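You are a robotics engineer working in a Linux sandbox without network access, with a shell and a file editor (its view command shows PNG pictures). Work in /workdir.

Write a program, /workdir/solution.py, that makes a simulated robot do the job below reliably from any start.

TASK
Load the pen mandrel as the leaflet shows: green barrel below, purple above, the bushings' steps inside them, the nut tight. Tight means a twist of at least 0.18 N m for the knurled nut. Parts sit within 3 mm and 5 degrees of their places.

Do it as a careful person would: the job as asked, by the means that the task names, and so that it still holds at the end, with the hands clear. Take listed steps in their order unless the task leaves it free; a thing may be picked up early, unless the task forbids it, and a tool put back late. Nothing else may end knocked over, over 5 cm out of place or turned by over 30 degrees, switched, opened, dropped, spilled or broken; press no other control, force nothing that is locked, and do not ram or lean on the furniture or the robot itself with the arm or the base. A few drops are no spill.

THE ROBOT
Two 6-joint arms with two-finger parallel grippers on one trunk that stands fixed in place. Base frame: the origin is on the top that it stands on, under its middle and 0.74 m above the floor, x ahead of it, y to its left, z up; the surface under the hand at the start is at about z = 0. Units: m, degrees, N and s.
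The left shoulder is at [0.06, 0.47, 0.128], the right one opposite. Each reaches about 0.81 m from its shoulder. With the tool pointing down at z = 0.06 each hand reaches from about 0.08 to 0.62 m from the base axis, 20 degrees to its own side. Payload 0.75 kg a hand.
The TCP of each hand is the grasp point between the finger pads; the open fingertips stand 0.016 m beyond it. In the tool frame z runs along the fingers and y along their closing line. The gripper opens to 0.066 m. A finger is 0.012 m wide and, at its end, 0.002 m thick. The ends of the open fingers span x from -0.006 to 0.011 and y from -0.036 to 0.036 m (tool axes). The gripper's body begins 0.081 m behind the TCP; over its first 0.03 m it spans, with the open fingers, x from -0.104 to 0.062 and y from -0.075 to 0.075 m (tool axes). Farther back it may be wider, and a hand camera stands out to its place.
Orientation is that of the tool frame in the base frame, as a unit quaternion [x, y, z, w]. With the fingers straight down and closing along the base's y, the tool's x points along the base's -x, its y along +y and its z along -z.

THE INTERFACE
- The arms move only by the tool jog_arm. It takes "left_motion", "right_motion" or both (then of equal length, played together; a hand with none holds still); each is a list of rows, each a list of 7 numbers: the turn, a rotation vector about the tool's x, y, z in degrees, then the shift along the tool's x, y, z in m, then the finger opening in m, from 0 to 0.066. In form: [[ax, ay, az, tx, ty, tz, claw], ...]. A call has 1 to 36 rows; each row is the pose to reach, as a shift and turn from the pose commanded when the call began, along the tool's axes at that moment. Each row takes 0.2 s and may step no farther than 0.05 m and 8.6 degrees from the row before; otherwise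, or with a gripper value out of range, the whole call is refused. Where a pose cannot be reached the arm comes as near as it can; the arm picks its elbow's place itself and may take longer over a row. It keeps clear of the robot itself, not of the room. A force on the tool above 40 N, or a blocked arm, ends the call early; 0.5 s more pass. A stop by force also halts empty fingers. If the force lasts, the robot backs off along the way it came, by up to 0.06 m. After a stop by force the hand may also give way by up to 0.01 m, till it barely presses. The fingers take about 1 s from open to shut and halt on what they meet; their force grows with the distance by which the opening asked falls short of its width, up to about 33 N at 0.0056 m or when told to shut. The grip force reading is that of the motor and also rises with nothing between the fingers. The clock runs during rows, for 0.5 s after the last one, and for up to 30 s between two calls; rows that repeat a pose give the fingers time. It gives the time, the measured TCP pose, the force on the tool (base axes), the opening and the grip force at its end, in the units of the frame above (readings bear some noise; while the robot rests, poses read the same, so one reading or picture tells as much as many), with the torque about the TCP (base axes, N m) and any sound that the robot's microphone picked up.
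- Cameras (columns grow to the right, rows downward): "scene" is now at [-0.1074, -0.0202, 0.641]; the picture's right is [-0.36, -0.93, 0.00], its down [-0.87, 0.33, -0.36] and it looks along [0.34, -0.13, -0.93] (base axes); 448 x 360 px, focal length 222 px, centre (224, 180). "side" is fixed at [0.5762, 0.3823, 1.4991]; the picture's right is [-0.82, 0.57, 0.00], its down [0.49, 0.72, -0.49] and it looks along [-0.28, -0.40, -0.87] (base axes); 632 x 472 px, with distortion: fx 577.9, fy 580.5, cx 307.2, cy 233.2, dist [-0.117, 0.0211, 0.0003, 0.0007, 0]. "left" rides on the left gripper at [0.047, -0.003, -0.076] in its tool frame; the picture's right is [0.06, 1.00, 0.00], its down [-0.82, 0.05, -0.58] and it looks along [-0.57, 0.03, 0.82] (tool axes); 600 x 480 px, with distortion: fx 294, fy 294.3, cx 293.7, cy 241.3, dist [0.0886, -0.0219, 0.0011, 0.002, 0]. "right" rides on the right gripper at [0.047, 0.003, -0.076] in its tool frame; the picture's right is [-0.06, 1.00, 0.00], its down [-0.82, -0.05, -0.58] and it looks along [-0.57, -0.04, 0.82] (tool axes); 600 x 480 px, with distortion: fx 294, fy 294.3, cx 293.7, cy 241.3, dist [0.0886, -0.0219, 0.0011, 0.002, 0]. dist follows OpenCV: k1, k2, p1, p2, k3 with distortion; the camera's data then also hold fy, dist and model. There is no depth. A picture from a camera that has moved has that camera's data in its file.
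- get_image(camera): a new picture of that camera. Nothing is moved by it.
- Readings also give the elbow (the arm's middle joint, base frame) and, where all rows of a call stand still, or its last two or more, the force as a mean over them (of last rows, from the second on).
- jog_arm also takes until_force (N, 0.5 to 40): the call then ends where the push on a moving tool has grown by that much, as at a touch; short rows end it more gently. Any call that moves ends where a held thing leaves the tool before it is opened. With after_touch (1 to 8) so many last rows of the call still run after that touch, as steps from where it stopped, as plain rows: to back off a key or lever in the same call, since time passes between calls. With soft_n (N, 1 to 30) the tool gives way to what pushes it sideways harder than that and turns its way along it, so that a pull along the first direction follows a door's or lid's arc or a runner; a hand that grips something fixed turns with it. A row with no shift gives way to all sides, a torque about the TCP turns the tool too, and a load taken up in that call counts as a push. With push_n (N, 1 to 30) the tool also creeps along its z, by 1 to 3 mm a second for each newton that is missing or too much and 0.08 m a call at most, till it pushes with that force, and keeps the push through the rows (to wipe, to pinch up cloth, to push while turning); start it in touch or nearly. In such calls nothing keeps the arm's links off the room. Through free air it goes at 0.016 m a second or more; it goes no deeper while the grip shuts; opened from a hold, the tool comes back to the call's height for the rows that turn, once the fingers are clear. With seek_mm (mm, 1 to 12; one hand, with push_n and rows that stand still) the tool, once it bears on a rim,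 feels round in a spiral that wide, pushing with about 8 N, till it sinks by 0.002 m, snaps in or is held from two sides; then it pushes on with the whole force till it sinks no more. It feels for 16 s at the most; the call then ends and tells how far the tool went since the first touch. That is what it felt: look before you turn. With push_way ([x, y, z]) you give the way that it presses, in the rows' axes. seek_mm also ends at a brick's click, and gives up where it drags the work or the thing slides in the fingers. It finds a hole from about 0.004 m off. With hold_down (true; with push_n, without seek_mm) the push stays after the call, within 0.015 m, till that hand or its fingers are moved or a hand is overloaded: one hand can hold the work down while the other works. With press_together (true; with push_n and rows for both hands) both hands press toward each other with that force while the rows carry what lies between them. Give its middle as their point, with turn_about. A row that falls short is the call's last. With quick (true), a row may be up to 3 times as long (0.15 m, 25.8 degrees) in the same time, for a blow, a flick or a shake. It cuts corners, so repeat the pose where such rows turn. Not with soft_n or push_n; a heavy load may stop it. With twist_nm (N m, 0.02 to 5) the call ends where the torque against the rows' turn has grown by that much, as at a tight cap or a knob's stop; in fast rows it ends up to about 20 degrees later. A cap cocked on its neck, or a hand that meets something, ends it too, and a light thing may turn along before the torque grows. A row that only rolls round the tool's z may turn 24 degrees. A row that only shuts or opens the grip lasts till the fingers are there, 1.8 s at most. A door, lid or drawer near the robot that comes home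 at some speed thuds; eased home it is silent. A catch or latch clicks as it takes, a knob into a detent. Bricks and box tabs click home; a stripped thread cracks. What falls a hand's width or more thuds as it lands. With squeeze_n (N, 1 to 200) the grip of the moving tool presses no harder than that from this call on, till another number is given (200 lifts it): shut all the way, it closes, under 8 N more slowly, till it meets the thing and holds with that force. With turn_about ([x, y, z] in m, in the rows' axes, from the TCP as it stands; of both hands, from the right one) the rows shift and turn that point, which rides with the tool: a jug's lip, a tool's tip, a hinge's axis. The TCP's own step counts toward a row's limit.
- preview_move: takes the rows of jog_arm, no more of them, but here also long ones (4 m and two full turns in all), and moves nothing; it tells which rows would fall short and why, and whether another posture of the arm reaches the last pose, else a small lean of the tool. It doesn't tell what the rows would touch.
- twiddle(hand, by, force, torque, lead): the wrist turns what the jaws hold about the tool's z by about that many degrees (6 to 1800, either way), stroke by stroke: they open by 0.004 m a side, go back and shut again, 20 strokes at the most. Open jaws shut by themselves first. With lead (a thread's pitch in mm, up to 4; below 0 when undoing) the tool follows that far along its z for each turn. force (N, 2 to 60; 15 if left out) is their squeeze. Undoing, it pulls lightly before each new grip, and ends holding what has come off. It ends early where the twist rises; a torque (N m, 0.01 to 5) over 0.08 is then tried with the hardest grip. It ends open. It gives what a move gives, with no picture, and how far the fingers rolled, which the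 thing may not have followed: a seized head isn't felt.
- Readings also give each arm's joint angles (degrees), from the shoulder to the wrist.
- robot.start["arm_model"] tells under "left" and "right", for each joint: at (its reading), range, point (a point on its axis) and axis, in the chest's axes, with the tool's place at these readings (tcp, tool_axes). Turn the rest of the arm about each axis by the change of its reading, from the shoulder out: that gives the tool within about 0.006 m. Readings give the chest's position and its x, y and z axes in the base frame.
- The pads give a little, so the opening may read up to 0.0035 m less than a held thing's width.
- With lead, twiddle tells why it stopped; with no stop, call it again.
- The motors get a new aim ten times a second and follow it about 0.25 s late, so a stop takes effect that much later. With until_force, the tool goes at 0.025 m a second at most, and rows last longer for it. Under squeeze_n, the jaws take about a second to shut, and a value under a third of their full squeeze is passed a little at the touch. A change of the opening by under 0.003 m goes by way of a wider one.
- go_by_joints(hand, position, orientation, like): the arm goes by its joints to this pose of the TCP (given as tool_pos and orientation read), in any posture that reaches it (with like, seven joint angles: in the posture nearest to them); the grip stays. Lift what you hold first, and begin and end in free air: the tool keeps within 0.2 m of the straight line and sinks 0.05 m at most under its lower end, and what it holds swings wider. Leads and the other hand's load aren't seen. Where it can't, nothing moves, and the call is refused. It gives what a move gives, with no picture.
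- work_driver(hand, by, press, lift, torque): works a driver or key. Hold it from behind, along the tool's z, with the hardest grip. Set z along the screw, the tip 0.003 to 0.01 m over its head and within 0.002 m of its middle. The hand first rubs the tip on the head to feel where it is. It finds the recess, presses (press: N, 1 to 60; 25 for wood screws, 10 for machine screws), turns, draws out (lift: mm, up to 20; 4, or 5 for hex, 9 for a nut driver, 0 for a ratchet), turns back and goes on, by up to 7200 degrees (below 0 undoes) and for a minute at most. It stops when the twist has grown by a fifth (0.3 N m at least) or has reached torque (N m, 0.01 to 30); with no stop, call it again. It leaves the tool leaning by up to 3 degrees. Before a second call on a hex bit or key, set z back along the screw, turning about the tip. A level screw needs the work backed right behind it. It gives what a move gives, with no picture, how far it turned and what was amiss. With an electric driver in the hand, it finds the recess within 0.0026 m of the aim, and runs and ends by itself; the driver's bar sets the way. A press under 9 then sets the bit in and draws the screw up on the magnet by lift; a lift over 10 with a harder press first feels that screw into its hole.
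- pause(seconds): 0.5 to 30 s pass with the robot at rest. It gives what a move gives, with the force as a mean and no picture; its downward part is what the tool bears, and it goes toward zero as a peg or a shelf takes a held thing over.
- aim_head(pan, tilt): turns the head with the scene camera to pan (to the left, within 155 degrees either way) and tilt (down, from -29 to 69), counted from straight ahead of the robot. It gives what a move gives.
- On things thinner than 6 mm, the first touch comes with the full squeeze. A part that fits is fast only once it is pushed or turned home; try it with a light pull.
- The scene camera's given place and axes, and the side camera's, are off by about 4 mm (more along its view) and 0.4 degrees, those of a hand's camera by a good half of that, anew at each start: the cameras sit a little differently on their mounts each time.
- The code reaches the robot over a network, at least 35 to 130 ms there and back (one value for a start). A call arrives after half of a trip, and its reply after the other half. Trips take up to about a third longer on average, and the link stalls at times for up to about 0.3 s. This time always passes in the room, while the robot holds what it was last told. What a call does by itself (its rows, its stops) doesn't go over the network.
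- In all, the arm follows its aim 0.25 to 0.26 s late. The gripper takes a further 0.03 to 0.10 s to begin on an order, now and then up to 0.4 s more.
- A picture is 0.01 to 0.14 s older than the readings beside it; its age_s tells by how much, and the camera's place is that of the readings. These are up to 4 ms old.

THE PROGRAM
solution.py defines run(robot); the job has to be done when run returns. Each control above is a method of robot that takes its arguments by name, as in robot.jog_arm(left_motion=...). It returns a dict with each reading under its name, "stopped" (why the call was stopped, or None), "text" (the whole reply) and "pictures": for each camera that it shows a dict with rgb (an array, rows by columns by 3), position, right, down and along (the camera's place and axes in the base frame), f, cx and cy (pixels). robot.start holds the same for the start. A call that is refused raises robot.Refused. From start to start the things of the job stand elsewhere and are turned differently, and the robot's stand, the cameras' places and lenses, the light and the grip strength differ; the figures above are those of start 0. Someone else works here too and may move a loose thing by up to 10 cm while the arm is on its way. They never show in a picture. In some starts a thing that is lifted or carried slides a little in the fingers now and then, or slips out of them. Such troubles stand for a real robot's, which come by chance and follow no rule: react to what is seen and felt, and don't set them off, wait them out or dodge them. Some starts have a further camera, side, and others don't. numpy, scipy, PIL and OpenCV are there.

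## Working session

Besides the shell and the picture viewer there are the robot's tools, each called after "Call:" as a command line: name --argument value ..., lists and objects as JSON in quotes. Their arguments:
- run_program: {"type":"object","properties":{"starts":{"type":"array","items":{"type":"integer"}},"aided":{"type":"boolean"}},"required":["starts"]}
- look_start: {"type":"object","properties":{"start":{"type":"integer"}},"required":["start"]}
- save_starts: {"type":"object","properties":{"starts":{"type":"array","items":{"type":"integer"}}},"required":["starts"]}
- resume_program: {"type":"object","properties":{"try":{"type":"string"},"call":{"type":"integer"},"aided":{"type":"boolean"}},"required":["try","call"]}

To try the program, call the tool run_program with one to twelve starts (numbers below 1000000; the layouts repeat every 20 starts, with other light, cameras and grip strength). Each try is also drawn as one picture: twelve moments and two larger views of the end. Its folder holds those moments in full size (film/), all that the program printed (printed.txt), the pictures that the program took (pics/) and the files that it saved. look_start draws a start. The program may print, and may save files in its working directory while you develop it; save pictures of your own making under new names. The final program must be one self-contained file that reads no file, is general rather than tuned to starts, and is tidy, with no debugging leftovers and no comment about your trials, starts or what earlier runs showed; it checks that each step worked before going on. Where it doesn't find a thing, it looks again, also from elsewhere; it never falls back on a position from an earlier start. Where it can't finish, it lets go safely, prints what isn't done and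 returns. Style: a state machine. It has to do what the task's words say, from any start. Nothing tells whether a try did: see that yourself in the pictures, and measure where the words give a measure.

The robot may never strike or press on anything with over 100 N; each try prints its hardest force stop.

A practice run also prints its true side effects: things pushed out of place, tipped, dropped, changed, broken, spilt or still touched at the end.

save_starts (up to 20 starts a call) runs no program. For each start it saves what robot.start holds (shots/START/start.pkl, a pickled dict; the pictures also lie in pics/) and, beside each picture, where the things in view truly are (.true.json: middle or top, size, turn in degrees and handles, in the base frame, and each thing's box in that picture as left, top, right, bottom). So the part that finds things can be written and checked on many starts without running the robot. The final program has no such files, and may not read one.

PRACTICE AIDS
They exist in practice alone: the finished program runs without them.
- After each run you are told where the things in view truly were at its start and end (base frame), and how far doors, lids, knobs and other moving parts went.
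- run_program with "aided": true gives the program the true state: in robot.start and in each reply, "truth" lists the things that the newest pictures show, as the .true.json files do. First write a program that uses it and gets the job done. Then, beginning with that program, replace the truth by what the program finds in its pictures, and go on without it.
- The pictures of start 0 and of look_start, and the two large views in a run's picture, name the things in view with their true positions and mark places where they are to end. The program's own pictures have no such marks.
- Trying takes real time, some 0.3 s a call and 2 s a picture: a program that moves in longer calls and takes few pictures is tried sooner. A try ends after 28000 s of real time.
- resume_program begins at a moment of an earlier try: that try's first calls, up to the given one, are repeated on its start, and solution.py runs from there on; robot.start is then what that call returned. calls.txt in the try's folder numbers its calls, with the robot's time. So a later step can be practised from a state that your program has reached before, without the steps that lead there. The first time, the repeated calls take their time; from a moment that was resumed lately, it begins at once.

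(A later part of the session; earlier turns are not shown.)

```bash
cd /workdir && ls && wc -l src/*.py dev/*.py
```

```text
dev
pics
runs
shots
solution.py
src
start0
tools_show.py
view
   203 src/a_geometry.py
    61 src/b_things.py
   109 src/c_picture.py
   245 src/d_arm.py
   125 src/e_scene.py
   148 src/f_parts.py
   397 src/g_job.py
    40 dev/base.py
     8 dev/build.py
     6 dev/calls.py
    34 dev/dbg.py
    19 dev/e1.py
    43 dev/e2.py
    19 dev/e3.py
    28 dev/e4.py
    42 dev/e5.py
    11 dev/e6.py
    30 dev/e7.py
    61 dev/hand.py
    40 dev/kin.py
    41 dev/logwrap.py
    16 dev/mont.py
    20 dev/replay.py
     8 dev/t1.py
    19 dev/t10.py
     7 dev/t11.py
     8 dev/t12.py
    19 dev/t13.py
    40 dev/t14.py
    12 dev/t15.py
     4 dev/t16.py
    23 dev/t17.py
    22 dev/t18.py
    14 dev/t19.py
    56 dev/t2.py
    21 dev/t20.py
    15 dev/t21.py
     7 dev/t22.py
    15 dev/t23.py
    10 dev/t24.py
    40 dev/t3.py
    15 dev/t4.py
    12 dev/t5.py
    41 dev/t6.py
    41 dev/t6b.py
    10 dev/t7.py
    54 dev/t8.py
     9 dev/t9.py
    73 dev/trace.py
    80 dev/vis.py
  2421 total
```

```bash
cd /workdir && cat src/a_geometry.py src/b_things.py src/c_picture.py src/d_arm.py
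```

```text
"""Loads a pen mandrel with the right arm.

The arm's readings are first corrected against the hand camera. Then each part is found, picked up,
threaded on the rod, carried down to its seat and checked, and last the nut is screwed tight.
"""
from dataclasses import dataclass, field

import cv2
import numpy as np
from scipy import ndimage
from scipy.optimize import least_squares, linear_sum_assignment
from scipy.spatial.transform import Rotation

UP = np.array([0.0, 0.0, 1.0])
MM = 0.001


# ---------------------------------------------------------------- geometry

def unit(v):
    return v / (np.linalg.norm(v, axis=-1, keepdims=True) + 1e-12)


def turn(rotvec):
    return Rotation.from_rotvec(rotvec).as_matrix()


def rotvec(matrix):
    return Rotation.from_matrix(matrix).as_rotvec()


def heading(yaw):
    return np.array([np.cos(np.radians(yaw)), np.sin(np.radians(yaw)), 0.0])


def bearing(v):
    return float(np.degrees(np.arctan2(v[1], v[0])))


def angle(a, b):
    return float(np.degrees(np.arccos(np.clip(unit(a) @ unit(b), -1, 1))))


def apart(a, b):
    """The level distance between two points."""
    return float(np.linalg.norm((a - b)[:2]))


def at_height(p, z):
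    return np.array([p[0], p[1], z])


def tool_axes(yaw, lean=0.0):
    """The tool pointing down with its camera looking toward yaw; lean swings the fingers that way."""
    return Rotation.from_euler("ZY", [yaw, 180 - lean], degrees=True).as_matrix()


def line(a, b, count):
    """Points along an edge, each row with the edge's direction: [x, y, z, dx, dy, dz]."""
    a, b = np.asarray(a, float), np.asarray(b, float)
    share = (np.arange(count)[:, None] + 0.5) / count
    return np.hstack([a + (b - a) * share, np.tile(unit(b - a), (count, 1))])


def slab_edges(middle, yaw, length, width, bottom, top, eye, pitch):
    """The edges of a flat box that can be seen from eye."""
    along, across = heading(yaw) * length / 2, heading(yaw + 90) * width / 2
    edges = []
    for out, half in ((along, across), (across, -along), (-along, -across), (-across, along)):
        faces_eye = (eye - middle - out) @ out > 0
        heights = [top] if not faces_eye else [bottom] if top - bottom < 4 * MM else [bottom, top]
        for z in heights:
            mid = at_height(middle, z) + out
            edges.append(line(mid - half, mid + half, int(2 * np.linalg.norm(half) / pitch)))
    return np.vstack(edges)


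def twist(position, axes, to_position, to_axes):
    """The turn and the shift that lead from one pose to another."""
    return np.concatenate([rotvec(to_axes @ axes.T), to_position - position])


def twisted(position, axes, by):
    return position + by[3:], turn(by[:3]) @ axes


def moved(edges, by, centre):
    """Edge rows after a twist about centre; several twists give as many copies."""
    by = np.asarray(by)
    back = np.swapaxes(turn(by[..., :3]), -1, -2)
    return np.concatenate([(edges[:, :3] - centre) @ back + centre + by[..., None, 3:], edges[:, 3:] @ back], axis=-1)


def shifted(edges, by):
    """Edge rows after a level shift or one in space; several shifts give as many copies."""
    by = np.asarray(by)
    return edges + np.concatenate([by, np.zeros((*by.shape[:-1], 6 - by.shape[-1]))], axis=-1)[..., None, :]


def grid(reach, pitch):
    ticks = pitch * np.arange(-round(reach / pitch), round(reach / pitch) + 1)
    return np.stack(np.meshgrid(ticks, ticks), axis=-1).reshape(-1, 2)


def tamed(misfit, scale):
    """Residuals whose squares grow only slowly beyond scale, so that stray matches count little."""
    return np.sign(misfit) * scale * np.sqrt(np.log1p((misfit / scale) ** 2))


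def climb(score, spread, widths, count=500):
    """The offsets, within about spread, that score best: found by sampling ever more narrowly."""
    draw = np.random.default_rng(0).multivariate_normal
    middle, scatter = np.zeros(len(spread)), np.eye(len(spread))
    for width in widths:
        trials = draw(middle, scatter, count)
        merit = score(trials * spread, width) * np.exp(-0.01 * (trials ** 2).sum(axis=1))
        best = trials[np.argsort(-merit)[:count // 12]]
        middle, scatter = best[:count // 24].mean(axis=0), 1.3 * np.cov(best.T) + 0.0004 * np.eye(len(spread))
    return middle * spread


class Body:
    """A turned shape, given in mm: outline (radius, height) from foot to top, sharp rims, and bore."""

    def __init__(self, outline, rims, bore=0.0, pitch=1.5):
        self.radii, self.heights = np.array(outline, float).T * MM
        self.rims = np.array(rims, float).reshape(-1, 2) * MM
        self.bore, self.pitch = bore * MM, pitch * MM
        self.length, self.radius = self.heights[-1], self.radii.max()

    def hides(self, points, foot, axis, eye):
        """Which of the points lie behind this body."""
        steps = np.geomspace(0.7 * MM, 0.22, 48)[:, None, None]
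        steps = np.minimum(steps, np.linalg.norm(eye - points, axis=1)[:, None])
        probes = points + steps * unit(eye - points) - foot
        height = probes @ axis
        radius = np.linalg.norm(probes - height[..., None] * axis, axis=-1)
        skin = 0.15 * MM
        inside = ((height > skin) & (height < self.length - skin) & (radius > self.bore)
                  & (radius < np.interp(height, self.heights, self.radii) - skin))
        return inside.any(axis=0)

    def edges(self, foot, axis, eye):
        """The silhouette and the rims that can be seen from eye."""
        eye_height = (eye - foot) @ axis
        near = eye - foot - eye_height * axis
        distance, near = np.linalg.norm(near) + 1e-9, unit(near)
        side = np.cross(axis, near)
        edges = []
        for r0, r1, h0, h1 in zip(self.radii, self.radii[1:], self.heights, self.heights[1:]):
            count = int((h1 - h0) / self.pitch)
            if not count:
                continue
            slope = (r1 - r0) / (h1 - h0)
            h = h0 + (h1 - h0) * (np.arange(count)[:, None] + 0.5) / count
            r = r0 + slope * (h - h0)
            cos = (r + slope * (eye_height - h)) / distance
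            for sign in (-1, 1):
                out = cos * near + sign * np.sqrt(np.maximum(1 - cos ** 2, 0)) * side
                rows = np.hstack([foot + r * out + h * axis, unit(axis + slope * out)])
                edges.append(rows[np.abs(cos[:, 0]) < 0.97])
        for r, h in self.rims:
            count = max(12, int(2 * np.pi * r / self.pitch))
            a = 2 * np.pi * (np.arange(count)[:, None] + 0.5) / count
            out = np.cos(a) * near + np.sin(a) * side
            edges.append(np.hstack([foot + r * out + h * axis, np.cross(axis, out)]))
        edges = np.vstack(edges)
        return edges[~self.hides(edges[:, :3], foot, axis, eye)]


@dataclass
class Solid:
    """A body at a place."""
    body: Body
    foot: np.ndarray
    axis: np.ndarray = field(default_factory=UP.copy)

    @property
    def middle(self):
        return self.foot + self.axis * self.body.length / 2

    @property
    def top(self):
        return self.foot + self.axis * self.body.length

    def edges(self, eye, others=()):
        return unhidden(self.body.edges(self.foot, self.axis, eye), eye, others)

    def moved(self, by, centre):
        row = moved(np.concatenate([self.foot, self.axis])[None], by, centre)[0]
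        return Solid(self.body, row[:3], row[3:])

    def into(self, position, axes):
        return Solid(self.body, (self.foot - position) @ axes, self.axis @ axes)

    def out_of(self, position, axes):
        return Solid(self.body, position + axes @ self.foot, axes @ self.axis)


def unhidden(edges, eye, solids):
    for solid in solids:
        edges = edges[~solid.body.hides(edges[:, :3], solid.foot, solid.axis, eye)]
    return edges


# ---------------------------------------------------------------- the things

BOARD_LENGTH, BOARD_WIDTH, BOARD_TOP = 0.56, 0.16, 0.014
BOARD_TINT = 0.195, -0.295   # log of red over green, and of blue over green
MAT_WIDTH, MAT_TOP = 0.14, 0.016

DISC = Body([(60, 0), (60, 18.5), (56, 22.2)], [(60, 0), (60, 18.5), (56, 22.2)], pitch=5)
COLLAR = Body([(11, 0), (11, 11.8)], [(11, 11.8)], pitch=3)
SHAFT = Body([(3.08, 0), (3.08, 171)], [], pitch=4)
THREAD = Body([(3.08, 0), (3.08, 14.7), (1.9, 16)], [(3.08, 14.7)], pitch=1)
THREAD_PITCH = 1.27
STEP = 7 * MM


@dataclass(eq=False)
class Kind:
    """A kind of part, with its foot being the end that goes on the rod first."""
    name: str
    body: Body
    colour: str
    grip: float             # height of the grasp point over the foot
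    sunk: float = 0.0       # how far the foot goes into the part below it
    socketed: bool = False  # whether it is kept with its step in a socket


def barrel(length):
    heights = np.linspace(0, length, 10)
    radii = 10.2 - 1.5 * (2 * heights / length - 1) ** 2
    return Body(list(zip(radii, heights)), [(8.7, 0), (8.7, length), (5.55, 0), (5.55, length)], bore=5.3)


def bushing(step_below, step_above):
    low = 7 * step_below
    high = low + 14
    outline, rims = [(7.5, low), (7.5, high)], [(7.5, low), (7.5, high), (3.8, 0), (3.8, high + 7 * step_above)]
    if step_below:
        outline, rims = [(4.2, 0), (5.1, 2), (5.1, 7), *outline], [*rims, (5.1, low)]
    if step_above:
        outline, rims = [*outline, (5.1, high), (5.1, high + 5), (4.2, high + 7)], [*rims, (5.1, high)]
    return Body(outline, rims, bore=3.2, pitch=1.2)


SPACER = Kind("black spacer", Body([(9, 0), (9, 20)], [(9, 0), (9, 20), (3.85, 0), (3.85, 20)], 3.2), "black", 0.020)
STEP_UP = Kind("lower end bushing", bushing(False, True), "steel", 0.020)
DOUBLE = Kind("double bushing", bushing(True, True), "steel", 0.027, STEP, socketed=True)
STEP_DOWN = Kind("upper end bushing", bushing(True, False), "steel", 0.027, STEP, socketed=True)
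GREEN = Kind("green barrel", barrel(54), "green", 0.036, STEP)
PURPLE = Kind("purple barrel", barrel(44), "purple", 0.031, STEP)
NUT = Kind("knurled nut", Body([(8, 0), (8, 6), (13.4, 6), (13.4, 18)],
                               [(8, 0), (13.4, 6), (13.4, 18), (3.8, 0), (3.8, 18)], 3.0), "brass", 0.021)
ORDER = (SPACER, STEP_UP, GREEN, DOUBLE, PURPLE, STEP_DOWN, SPACER, NUT)

COLOURS = {
    "green": lambda red, blue, light: (red < -0.15) & (blue < -0.15),
    "purple": lambda red, blue, light: (red > 0.1) & (blue > 0.2),
    "brass": lambda red, blue, light: (red > 0.05) & (blue < -0.65),
    "black": lambda red, blue, light: (np.abs(red) < 0.17) & (np.abs(blue) < 0.24) & (light < 4.6),
    "steel": lambda red, blue, light: (np.abs(red) < 0.14) & (np.abs(blue) < 0.16),
}


# ---------------------------------------------------------------- pictures

class Picture:
    """A picture with its lens and its camera's pose, and the search for a model's edges in it."""

    def __init__(self, data):
        self.rgb = data["rgb"]
        self.eye = np.array(data["position"], float)
        self.axes = Rotation.from_matrix(np.array([data["right"], data["down"], data["along"]]).T).as_matrix()
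        self.focal = np.array([data["f"], data.get("fy", data["f"])])
        self.centre = np.array([data["cx"], data["cy"]])
        self.dist = np.array(data.get("dist", np.zeros(5)), float)
        self.size = np.array(self.rgb.shape[1::-1])
        self.tone = cv2.GaussianBlur(16 * np.sqrt(self.rgb.astype(np.float32) + 4), (0, 0), 0.7)
        light = np.log(cv2.GaussianBlur(self.rgb.astype(np.float32), (0, 0), 0.7) + 6)
        self.red, self.blue, self.light = light[..., 0] - light[..., 1], light[..., 2] - light[..., 1], light[..., 1]
        self.blocked = np.zeros(self.rgb.shape[:2], bool)

    def balance(self, wood):
        """Takes out the camera's colour cast, by points that lie on the board."""
        pixels = self.project(wood)
        columns, rows = pixels[self.shows(pixels)].astype(int).T
        if len(rows) > 40:
            for plane, usual in zip((self.red, self.blue), BOARD_TINT):
                plane -= np.clip(np.median(plane[rows, columns]) - usual, -0.12, 0.12)

    def project(self, points):
        local = (points - self.eye) @ self.axes
        depth = np.maximum(local[..., 2], MM)
        x, y = local[..., 0] / depth, local[..., 1] / depth
        k1, k2, p1, p2, k3 = self.dist
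        r2 = np.minimum(x * x + y * y, 2.5)
        gain = 1 + r2 * (k1 + r2 * (k2 + r2 * k3))
        u = x * gain + 2 * p1 * x * y + p2 * (r2 + 2 * np.minimum(x * x, 2.5))
        v = y * gain + 2 * p2 * x * y + p1 * (r2 + 2 * np.minimum(y * y, 2.5))
        return np.clip(np.stack([u, v], axis=-1) * self.focal + self.centre, -3000, 3000)

    def on_plane(self, pixel, z):
        """Where the ray through a pixel meets the level plane at z; None if it never does."""
        matrix = np.array([[self.focal[0], 0, self.centre[0]], [0, self.focal[1], self.centre[1]], [0, 0, 1]])
        ideal = cv2.undistortPoints(np.array([[pixel]], float), matrix, self.dist).ravel()
        ray = self.axes @ np.append(ideal, 1)
        return self.eye + ray * (z - self.eye[2]) / ray[2] if ray[2] < -0.05 else None

    def shows(self, pixels):
        inside = ((pixels > 2) & (pixels < self.size - 3)).all(axis=-1)
        index = np.clip(pixels, 0, self.size - 1).astype(int)
        return inside & ~self.blocked[index[..., 1], index[..., 0]]

    @staticmethod
    def sample(image, pixels):
        flat = pixels.reshape(-1, pixels.shape[-2], 2).astype(np.float32)
        values = cv2.remap(image, flat[..., 0], flat[..., 1], cv2.INTER_LINEAR, borderMode=cv2.BORDER_REPLICATE)
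        return values.reshape(pixels.shape[:-1] + image.shape[2:])

    def trace(self, edges):
        """The pixels of edge points, and the unit normals there."""
        pixels = self.project(edges[..., :3])
        along = unit(self.project(edges[..., :3] + 1e-4 * edges[..., 3:]) - pixels)
        return pixels, np.stack([-along[..., 1], along[..., 0]], axis=-1)

    def support(self, edges, width=1.0):
        """How well each set of edge points lies on edges of the picture that run the same way, 0 to 1."""
        pixels, normals = self.trace(edges)
        along = normals[..., ::-1] * [1, -1]
        across, lengthwise = (np.linalg.norm(self.sample(self.tone, pixels + width * way)
                                             - self.sample(self.tone, pixels - width * way), axis=-1)
                              for way in (normals, along))
        step = np.maximum(across - lengthwise - 1.5 * width, 0)
        shown = self.shows(pixels)
        return (step / (step + 10) * shown).sum(axis=-1) / np.maximum(shown.sum(axis=-1), 0.4 * shown.shape[-1])

    def match(self, edges, reach):
        """For each edge point the picture's edge within reach pixels: its place, normal and weight."""
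        pixels, normals = self.trace(edges)
        offsets = np.arange(-reach - 1, reach + 1.01, 0.5)
        probes = pixels[:, None] + offsets[:, None] * normals[:, None]
        along = (normals[:, ::-1] * [1, -1])[:, None]
        tone = sum(self.sample(self.tone, probes + k * along) for k in (-1, 0, 1)) / 3
        slope = np.linalg.norm(tone[:, 2:] - tone[:, :-2], axis=2)
        before, here, after = slope[:, :-2], slope[:, 1:-1], slope[:, 2:]
        offsets = offsets[2:-2]
        merit = np.minimum(here, 25) * np.exp(-(offsets / reach) ** 2) * ((here >= before) & (here >= after))
        best = np.arange(len(edges)), merit.argmax(axis=1)
        bend = np.minimum(before[best] - 2 * here[best] + after[best], -1e-6)
        offset = offsets[best[1]] + np.clip(0.25 * (before[best] - after[best]) / bend, -0.25, 0.25)
        weight = np.clip((here[best] - 2) / 8, 0, 1) * (merit[best] > 0) * self.shows(pixels)
        return pixels + offset[:, None] * normals, normals, weight

    def misfit(self, edges, matches):
        targets, normals, weight = matches
        return ((self.project(edges[:, :3]) - targets) * normals).sum(axis=1) * weight

    def agreement(self, edges):
        """The share of the edge points in view that lie within a pixel of an edge of the picture."""
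        targets, normals, weight = self.match(edges, 2.5)
        near = np.abs(self.misfit(edges, (targets, normals, 1))) < 1
        return (near & (weight > 0.25)).sum() / max(self.shows(self.project(edges[:, :3])).sum(), 20)

    def blobs(self, mask, least):
        """The middle pixel and the area of each patch of a mask."""
        _, _, stats, middles = cv2.connectedComponentsWithStats((mask & ~self.blocked).astype(np.uint8))
        return [(middle, area) for middle, area in zip(middles[1:], stats[1:, 4]) if area >= least]

    def scale(self, point):
        """Pixels to the metre at a point."""
        return self.focal[0] / max((point - self.eye) @ self.axes[:, 2], MM)


# ---------------------------------------------------------------- the arm

class Trouble(Exception):
    """A step did not work."""


class Lost(Trouble):
    """The held part has left the fingers."""


class Moved(Trouble):
    """The mandrel is not where it was."""


class Arm:
    """The right arm. Its poses are the readings, corrected by what the hand camera has shown."""

    # How far each joint trails its command; for the shoulder, per metre of reach.
    PLAY = np.radians([0.2, 1.7, 0.58, 0.17, 0.25, 0.2])
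    # The likely size of the errors: joint offsets, sag, the camera's tilt, the base's tilt and height.
    ERRORS = np.append(np.radians([1.5, 1.5, 2, 2, 4] + [2] * 3 + [0.4] * 3 + [0.4] * 2), 2 * MM)
    WIDE = 0.066

    def __init__(self, robot):
        self.robot = robot
        model, chest = robot.start["arm_model"]["right"], np.array(robot.start["chest position"])
        self.real = [i for i, axis in enumerate(model["axis"]) if any(axis)]
        self.home = np.radians(model["at"])[self.real]
        self.home_tool = model["tcp"] + chest, Rotation.from_matrix(np.transpose(model["tool_axes"])).as_matrix()
        self.hinges = unit(np.array(model["axis"])[self.real])
        self.pivots = np.array(model["point"])[self.real] + chest
        self.shoulder = self.pivots[1]
        self.errors = np.zeros(len(self.ERRORS))
        self.lag = np.zeros(6)
        self.claw = self.WIDE
        self.held = None
        self.read(robot.start)
        self.mounts = []
        self.note_mount(Picture(robot.start["pictures"]["right"]))
        self.eye, self.view = self.nominal_eye, self.nominal_view

    # Kinematics

    def forward(self, joints):
        """The tool's position and axes at these joint angles, and its twist for a turn of each joint."""
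        axes, shift, hinges, pivots = np.eye(3), np.zeros(3), [], []
        for hinge, pivot, step in zip(self.hinges, self.pivots, turn(self.hinges * (joints - self.home)[:, None])):
            hinges.append(axes @ hinge)
            pivots.append(axes @ pivot + shift)
            axes, shift = axes @ step, shift + axes @ (pivot - step @ pivot)
        position = axes @ self.home_tool[0] + shift
        return position, axes @ self.home_tool[1], np.hstack([hinges, np.cross(hinges, position - pivots)]).T

    @staticmethod
    def joint_steps(jacobian, by):
        weights = np.array([0.2] * 3 + [1] * 3)
        weighted = jacobian * weights[:, None]
        return np.linalg.solve(weighted.T @ weighted + 4e-5 * np.eye(6), weighted.T @ (by * weights))

    def correction(self, joints, errors):
        """The shift and turn that take the tool from where it is read to where it is."""
        position, axes, jacobian = self.forward(joints)
        weight = -(jacobian[3:].T + np.cross(jacobian[:3].T, axes[:, 2] * -0.12))[:, 2]
        offsets = np.append(0, errors[:5])
        offsets[[1, 2, 4]] += errors[5:8] * weight[[1, 2, 4]]
        true_position, true_axes, _ = self.forward(joints + offsets)
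        tilt = turn([*errors[11:13], 0])
        true_position = self.shoulder + tilt @ (true_position - self.shoulder) + errors[13] * UP
        spin = tilt @ true_axes @ axes.T
        return true_position - spin @ position, spin

    def true_pose(self, reading, errors):
        joints, position, axes = reading
        shift, spin = self.correction(joints, errors)
        return shift + spin @ position, spin @ axes

    def read(self, reply):
        self.reading = (np.radians(reply["right_joint angles"])[self.real], np.array(reply["right_tool_pos"]),
                        Rotation.from_quat(reply["right_orientation"]).as_matrix())
        self.force = np.array(reply["right_ft_force"])
        self.opening = reply["right_opening"]

    @property
    def pose(self):
        return self.true_pose(self.reading, self.errors)

    @property
    def position(self):
        return self.pose[0]

    @property
    def axes(self):
        return self.pose[1]

    def outward(self, point):
        return bearing(point - self.shoulder)

    def gap(self, pose, balls):
        """The least distance from the hand at a pose to these balls: [x, y, z, radius]."""
        jaw = self.claw / 2 / MM
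        boxes = np.array([[-104, 62, 75, -250, -81], [20, 75, 25, -110, -60], [-35, 30, jaw + 32, -81, -20],
                          [-16, 13, jaw + 20, -20, -2], [-8, 11, jaw + 9, -2, 16]]) * MM
        low, high = boxes[:, [0, 2, 3]] * [1, -1, 1], boxes[:, [1, 2, 4]]
        local = ((balls[:, :3] - pose[0]) @ pose[1])[:, None]
        return (np.linalg.norm(np.maximum(low - local, local - high).clip(0), axis=2) - balls[:, 3:]).min()

    # Motion

    def play(self, position):
        return self.PLAY * [1, np.linalg.norm((position - self.shoulder)[:2]), 1, 1, 1, 1]

    def plan(self, poses):
        """Rows through these poses, each leading the joints by their play; and the lead and travel at the end."""
        joints, lag, travel, last = self.reading[0], self.lag, np.zeros(6), self.pose
        jacobian = self.forward(joints)[2]
        origin, frame = twisted(*self.reading[1:], jacobian @ lag)
        rows = []
        for pose in poses:
            steps = self.joint_steps(jacobian, twist(*last, *pose))
            joints, travel, last = joints + steps, travel * (travel * steps > 0) + steps, pose
            shift, spin = self.correction(joints, self.errors)
            aim = spin.T @ (pose[0] - shift), spin.T @ pose[1]
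            *reached, jacobian = self.forward(joints)
            joints = joints + self.joint_steps(jacobian, twist(*reached, *aim))
            lag = np.clip(lag + 8 * steps, -self.play(pose[0]), self.play(pose[0]))
            position, axes = twisted(*aim, jacobian @ lag)
            rows.append([*np.degrees(rotvec(frame.T @ axes)), *(position - origin) @ frame, self.claw])
        return np.array(rows).tolist(), lag, travel

    def path(self, poses, pace, spin=6.5):
        """Poses on straight lines through the given ones, at most pace metres and spin degrees apart."""
        steps, last = [], self.pose
        for pose in poses:
            by = twist(*last, *pose)
            count = int(max(np.linalg.norm(by[3:]) / pace, np.degrees(np.linalg.norm(by[:3])) / spin)) + 1
            steps += [twisted(*last, by * (k + 1) / count) for k in range(count)]
            last = pose
        return steps

    def call(self, control, **arguments):
        """Uses a control of the robot. Tells whether it ran to its end, and keeps the reply."""
        self.reply = control(**arguments)
        self.read(self.reply)
        finished = not self.reply["stopped"] and "out of reach" not in self.reply["text"]
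        if not finished:
            self.lag = np.zeros(6)
        if self.held and self.opening < self.held.body.radius:
            raise Lost("the part left the fingers")
        return finished

    def follow(self, poses, **options):
        """Takes the tool through these poses, one to a row. Tells whether it got to the last."""
        for first in range(0, len(poses), 30):
            part = poses[first:first + 30]
            rows, lag, travel = self.plan(part)
            if not self.call(self.robot.jog_arm, right_motion=rows, **options):
                return False
            play = self.play(self.position)
            short = self.joint_steps(self.forward(self.reading[0])[2], twist(*self.pose, *part[-1]))
            self.lag = np.where(np.abs(travel) > 2 * play, lag, np.clip(lag + short, -play, play))
        return True

    def move(self, *poses, pace=0.035, **options):
        return self.follow(self.path(poses, pace), **options)

    def settle(self, pose, within=0.7 * MM, tries=5):
        """Nudges the tool till it is at the pose. Tells whether it is."""
        for attempt in range(tries + 1):
            off = twist(*self.pose, *pose)
            if np.linalg.norm(off * [0.05, 0.05, 0.02, 1, 1, 0.5]) < within:
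                return True
            if attempt == tries or not self.move(pose):
                break
        return np.linalg.norm(off[3:]) < 3 * within

    def stay(self, rows, **options):
        return self.call(self.robot.jog_arm, right_motion=[[0, 0, 0, 0, 0, 0, self.claw]] * rows, **options)

    def grip(self, claw, **options):
        self.claw = claw
        self.stay(3, **options)

    def in_reach(self, *poses):
        rows = self.plan(self.path(poses, 0.06, 20))[0]
        return "every row is in reach" in self.robot.preview_move(right_motion=rows[-36:])["text"]

    # The hand camera

    def note_mount(self, picture):
        """Averages where the robot believes its camera to sit on the tool."""
        _, position, axes = self.reading
        self.mounts.append(((picture.eye - position) @ axes, axes.T @ picture.axes))
        eyes, views = zip(*self.mounts)
        self.nominal_eye = np.mean(eyes, axis=0)
        self.nominal_view = Rotation.from_matrix(np.array(views)).mean().as_matrix()

    def picture(self, data=None):
        picture = Picture(data or self.robot.get_image(camera="right")["pictures"]["right"])
        self.note_mount(picture)
        axes = picture.axes @ self.nominal_view.T
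        picture.reading = self.reading = self.reading[0], picture.eye - axes @ self.nominal_eye, axes
        self.place(picture, self.errors)
        self.mask_fingers(picture)
        return picture

    def place(self, picture, errors):
        """Sets a picture's camera where these errors of the arm put it."""
        position, axes = self.true_pose(picture.reading, errors)
        axes = axes @ turn(errors[8:11])
        picture.eye, picture.axes = position + axes @ self.eye, axes @ self.view

    def finger_corners(self):
        """For each finger, in the tool frame: up its inner edge, its two tip corners, up its outer edge."""
        corners = np.array([[-15.6, 4.1, -24], [-0.7, -0.1, 16], [9.6, -0.1, 16], [12.1, 14.1, -4]]) * MM
        corners[:, 1] += self.opening / 2
        return corners * [1, -1, 1], corners

    def mask_fingers(self, picture):
        mask = np.zeros(picture.blocked.shape, np.uint8)
        width, height = picture.size
        position, axes = self.pose
        for corners, side in zip(self.finger_corners(), (0, width)):
            inner, near_tip, far_tip, _ = picture.project(position + corners @ axes.T)
            base = near_tip + (inner - near_tip) * (height - near_tip[1]) / (inner[1] - near_tip[1])
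            outline = [base, near_tip, far_tip, (side, far_tip[1] + 20), (side, height)]
            cv2.fillPoly(mask, [np.round(outline).astype(np.int32)], 1)
        picture.blocked = cv2.dilate(mask, np.ones((5, 5), np.uint8)) > 0

    def find_fingers(self, picture):
        """Learns from the fingers' outline where the camera really sits. Tells if the outline fits."""
        edges = np.vstack([line(a + (b - a) * 0.1, b + (a - b) * 0.1, 14) for corners in self.finger_corners()
                           for a, b in zip(corners, corners[1:])])
        picture.eye, picture.axes, picture.blocked = self.eye, self.view, picture.blocked & False
        shift = climb(lambda trials, width: picture.support(shifted(edges, -trials), width),
                      np.full(3, 3 * MM), (6, 5, 4, 3, 2, 1.5))
        for reach in (4, 2, 2):
            matches = picture.match(shifted(edges, -shift), reach)
            shift = least_squares(lambda x: picture.misfit(shifted(edges, -x), matches), shift,
                                  loss="cauchy", f_scale=0.4, x_scale=MM).x
        fits = picture.agreement(shifted(edges, -shift)) > 0.6
        if fits:
            self.eye = self.eye + shift
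        return fits
```

```bash
cd /workdir && cat src/e_scene.py src/f_parts.py
```

```text
# ---------------------------------------------------------------- the board and the stand

@dataclass
class Scene:
    """Where the board lies and where the mandrel stands on it."""
    board: np.ndarray
    yaw: float
    foot: np.ndarray

    def changed(self, by):
        return Scene(self.board + [*by[:2], 0], self.yaw + np.degrees(by[2]), self.foot + [*by[3:5], 0])

    def stand(self):
        solids, foot = [], self.foot
        for body in (DISC, COLLAR, SHAFT, THREAD):
            solids.append(Solid(body, foot))
            foot = solids[-1].top
        return solids

    @property
    def tip(self):
        return self.stand()[-1].top

    def board_points(self):
        points = grid(BOARD_LENGTH / 2 - 0.01, 0.01)
        points = points[(np.abs(points[:, 0]) > MAT_WIDTH / 2) & (np.abs(points[:, 1]) < BOARD_WIDTH / 2 - 0.005)]
        return at_height(self.board, BOARD_TOP) + points @ [heading(self.yaw), heading(self.yaw + 90)]

    def off_middle(self, point):
        return [abs((point - self.board) @ heading(self.yaw + quarter)) for quarter in (0, 90)]

    def surrounds(self, point):
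        """Whether a part could stand at this point: on the board or near it, and beside the mandrel's base."""
        along, across = self.off_middle(point)
        return max(along - BOARD_LENGTH / 2, across - BOARD_WIDTH / 2) < 0.1 and apart(point, self.foot) > DISC.radius

    def ground(self, point):
        """The height of the board, the mat or the table under a point."""
        along, across = self.off_middle(point)
        if max(along, across) < MAT_WIDTH / 2:
            return MAT_TOP
        return BOARD_TOP if along < BOARD_LENGTH / 2 and across < BOARD_WIDTH / 2 else 0.0

    def board_edges(self, eye):
        edges = np.vstack([slab_edges(self.board, self.yaw, BOARD_LENGTH, BOARD_WIDTH, 0, BOARD_TOP, eye, 0.012),
                           slab_edges(self.board, self.yaw, MAT_WIDTH, MAT_WIDTH, BOARD_TOP, MAT_TOP, eye, 0.005)])
        return unhidden(edges, eye, self.stand()[:1])

    def stand_edges(self, eye, others=()):
        solids = self.stand()
        return np.vstack([solid.edges(eye, [*solids[1:], *others]) for solid in solids])

    def edges(self, eye):
        return np.vstack([self.board_edges(eye), self.stand_edges(eye)])


def find_disc(picture):
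    """The feet of all teal patches that have the size and the outline of the mandrel's base, best first."""
    teal = ndimage.binary_opening((picture.red < -0.16) & (np.abs(picture.blue) < 0.2))
    found = []
    for pixel, area in picture.blobs(teal, 150):
        middle = picture.on_plane(pixel, MAT_TOP + DISC.length * 0.7)
        if middle is None or not 0.3 < area / (np.pi * (DISC.radius * picture.scale(middle)) ** 2) < 1.8:
            continue
        foot = at_height(middle, MAT_TOP)
        edges = Solid(DISC, foot).edges(picture.eye)
        shift = climb(lambda trials, width: picture.support(shifted(edges, trials), width),
                      np.full(2, 8 * MM), (3, 2, 1), 240)
        found.append((picture.support(shifted(edges, shift)), foot + [*shift, 0]))
    return [foot for merit, foot in sorted(found, key=lambda item: -item[0])]


def find_scene(picture):
    """The mandrel on its board, as a picture from afar shows them; None if it doesn't."""
    for foot in find_disc(picture):
        shifts = grid(0.03, 0.006)
        trials = []
        for yaw in range(0, 180, 2):
            edges = Scene(foot, yaw, foot).board_edges(picture.eye)
            merit = picture.support(shifted(edges, shifts), 1.5)
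            trials.append((merit.max(), yaw, tuple(shifts[merit.argmax()])))
        merit, yaw, shift = max(trials)
        if merit > 0.33:
            return Scene(foot + [*shift, 0], yaw, foot)
    return None


def align(picture, edges_from, spread):
    """Moves a picture's camera, within about spread, till the given edges lie on the picture's."""
    edges = edges_from(picture.eye)
    edges = edges[(np.abs(picture.project(edges[:, :3]) - picture.size / 2) < picture.size * 0.6).all(axis=1)]
    widths = np.geomspace(max(2, spread[0] * picture.focal[0] * 0.8), 1.5, 10)
    by = climb(lambda trials, width: picture.support(moved(edges, trials, picture.eye), width), spread, widths)
    for reach in (4, 3, 2):
        matches = picture.match(moved(edges, by, picture.eye), reach)
        by = least_squares(lambda x: np.append(tamed(picture.misfit(moved(edges, x, picture.eye), matches), reach / 4),
                                               x / spread), by, x_scale=spread).x
    back = turn(-by[:3])
    picture.eye, picture.axes = picture.eye - back @ by[3:], back @ picture.axes


def calibrate(arm, scene, pictures):
    """Fits the arm's errors and the scene to pictures whose cameras have been aligned with it."""
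    views = []
    for picture in pictures:
        board, stand = scene.board_edges(picture.eye), scene.stand_edges(picture.eye)
        views.append((picture, board, stand, picture.match(np.vstack([board, stand]), 2.5)))
    spread = np.append(arm.ERRORS, [0.02, 0.02, 0.1, 0.02, 0.02])

    def misfit(x):
        errors, (bx, by, spin, sx, sy) = x[:-5], x[-5:]
        rows = [x / spread]
        for picture, board, stand, matches in views:
            arm.place(picture, errors)
            edges = np.vstack([moved(board, [0, 0, spin, bx, by, 0], scene.board), stand + [sx, sy, 0, 0, 0, 0]])
            rows.append(0.3 * tamed(picture.misfit(edges, matches), 2))
        return np.concatenate(rows)

    x = least_squares(misfit, np.append(arm.errors, np.zeros(5)), x_scale=spread, ftol=1e-4).x
    arm.errors = x[:-5]
    for picture in pictures:
        arm.place(picture, arm.errors)
    return scene.changed(x[-5:])


# ---------------------------------------------------------------- the parts

@dataclass(eq=False)
class Sighting:
    """A loose part: for each kind that it might be, how well that fits and where it then stands."""
    merit: dict
    solid: dict

    @property
    def likeliest(self):
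        return self.solid[max(self.merit, key=self.merit.get)]


def outline(kind, solid, eye, others=()):
    """The visible edges of a loose part; a step that it stands on is taken to be in its socket."""
    edges = solid.edges(eye, others)
    if kind.socketed and solid.axis[2] > 0.9:
        edges = edges[(edges[:, :3] - solid.foot) @ solid.axis > STEP - 0.1 * MM]
    return edges


def tint(picture, kind, solid):
    """The share of the part's patch in the picture that has the part's colour."""
    across = unit(np.cross(solid.axis, picture.eye - solid.foot))
    points = np.array([solid.foot + solid.axis * solid.body.length * height + across * solid.body.radius * side
                       for height in np.linspace(0.4, 1, 7) for side in np.linspace(-0.8, 0.8, 7)])
    pixels = picture.project(points)
    pixels = np.round(pixels[picture.shows(pixels)]).astype(int)
    values = (plane[pixels[:, 1], pixels[:, 0]] for plane in (picture.red, picture.blue, picture.light))
    return COLOURS[kind.colour](*values).sum() / max(len(pixels), 20)


def in_view(picture, solid):
    return picture.shows(picture.project(np.array([solid.foot, solid.middle, solid.top]))).all()


def quality(picture, edges):
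    return (picture.support(edges) + picture.agreement(edges)) / 2


def shifts_along(*directions):
    return np.hstack([np.zeros((len(directions), 3)), directions])


def turns_about(*rotvecs):
    return np.hstack([np.radians(rotvecs), np.zeros((len(rotvecs), 3))])


def refine(picture, edges, centre, ways, start=None):
    """The twist about centre that lays edges on the picture's: a sum of the given ways, each of its likely size."""
    x = np.zeros(len(ways)) if start is None else start
    for reach in (3, 2, 1.5):
        matches = picture.match(moved(edges, x @ ways, centre), reach)
        x = least_squares(lambda x: np.append(tamed(picture.misfit(moved(edges, x @ ways, centre), matches), 0.6), x),
                          x, ftol=1e-4).x
    return x @ ways


def locate(picture, kind, solid, reach):
    """The part where the picture shows it, within reach of where it is expected, and how well it fits."""
    pitch = 1 / picture.scale(solid.middle)
    for span, width in ((reach, max(1.0, reach / pitch / 20)), (3 * pitch, 1.0)):
        shifts = grid(span, width * pitch)
        merit = picture.support(shifted(outline(kind, solid, picture.eye), shifts), width)
        solid = Solid(solid.body, solid.foot + [*shifts[merit.argmax()], 0], solid.axis)
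    ways = shifts_along(*np.diag([3, 3, 0.5]) * MM)
    solid = solid.moved(refine(picture, outline(kind, solid, picture.eye), solid.middle, ways), solid.middle)
    return solid, quality(picture, outline(kind, solid, picture.eye))


def locate_held(picture, solid, axes, pads):
    """The part that is held at pads by a tool with these axes, which may have slid or tipped, and how well it fits."""
    across, closing, along = axes.T
    ways = np.vstack([shifts_along(across * 2 * MM, along * 3 * MM, closing * 0.6 * MM),
                      turns_about(closing * 5, across * 1)])
    for spread in (1.0, 0.25):
        steps = spread * np.linspace(-2.5, 2.5, 15)
        trials = np.stack(np.meshgrid(steps, steps, [0], steps, [0]), axis=-1).reshape(-1, 5)
        edges = solid.edges(picture.eye)
        merit = picture.support(moved(edges[::2], trials @ ways, pads), 1 + 1.5 * spread)
        best = (merit * np.exp(-0.01 * (trials ** 2).sum(axis=1))).argmax()
        solid = solid.moved(trials[best] @ ways, pads)
    solid = solid.moved(refine(picture, solid.edges(picture.eye), pads, ways), pads)
    return solid, quality(picture, solid.edges(picture.eye))


def standing(kind, point, scene):
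    return Solid(kind.body, at_height(point, scene.ground(point) + 2 * MM * kind.socketed))


def guesses(pictures, scene, kinds):
    """A kind and a place for each small patch that has a part's colour and lies on the board or near it."""
    found = []
    for picture in pictures:
        for colour, test in COLOURS.items():
            mask = ndimage.binary_closing(test(picture.red, picture.blue, picture.light), iterations=2)
            for pixel, area in picture.blobs(ndimage.binary_opening(mask), 10):
                for kind in (kind for kind in kinds if kind.colour == colour):
                    point = picture.on_plane(pixel, BOARD_TOP + 0.7 * kind.body.length)
                    if point is None or not scene.surrounds(point):
                        continue
                    known = any(other is kind and apart(solid.foot, point) < 5 * MM for other, solid in found)
                    if not known and 20 < area / (picture.scale(point) * MM) ** 2 < 2500:
                        found.append((kind, standing(kind, point, scene)))
    return found


def weigh(pictures, kind, solid, others):
    """How well at least two pictures together support a guess, and the place near it where they do."""
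    shifts, votes, weights = grid(9 * MM, 0.75 * MM), [], []
    side = round(len(shifts) ** 0.5)
    pictures = [picture for picture in pictures if in_view(picture, solid)]
    pictures = sorted(pictures, key=lambda picture: np.linalg.norm(picture.eye - solid.foot))[:4]
    for picture in pictures:
        edges = outline(kind, solid, picture.eye, others)
        if len(edges) > 20:
            merit = picture.support(shifted(edges[::len(edges) // 100 + 1], shifts)).reshape(side, side)
            votes.append(0.4 * merit + 0.6 * ndimage.maximum_filter(merit, 3))
            weights.append(picture.scale(solid.middle))
    if len(votes) < 2:
        return 0.0, solid
    merit = np.average(votes, axis=0, weights=weights).ravel()
    solid = Solid(solid.body, solid.foot + [*shifts[merit.argmax()], 0], solid.axis)
    colour = np.mean([tint(picture, kind, solid) for picture in pictures])
    return merit.max() * min(1.0, 0.5 + colour / 0.5), solid


def find_parts(pictures, scene, kinds):
    """The loose parts of these kinds that the pictures show."""
    rated = [(*weigh(pictures, kind, solid, scene.stand()), kind) for kind, solid in guesses(pictures, scene, kinds)]
    found = []
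    for merit, solid, kind in sorted(rated, key=lambda item: -item[0]):
        same = [part for part in found if apart(part.likeliest.foot, solid.foot) < 14 * MM]
        if same:
            same[0].merit.setdefault(kind, merit)
            same[0].solid.setdefault(kind, solid)
        elif merit > 0.47:
            found.append(Sighting({kind: merit}, {kind: solid}))
    return found


def assign(sightings, wanted):
    """Shares the sightings out among the wanted kinds so that they fit best together: (kind, sighting) pairs."""
    merit = np.array([[part.merit.get(kind, 0.0) for part in sightings] for kind in wanted])
    return [(wanted[row], sightings[column]) for row, column in zip(*linear_sum_assignment(merit, maximize=True))
            if merit[row, column] > 0.4]
```

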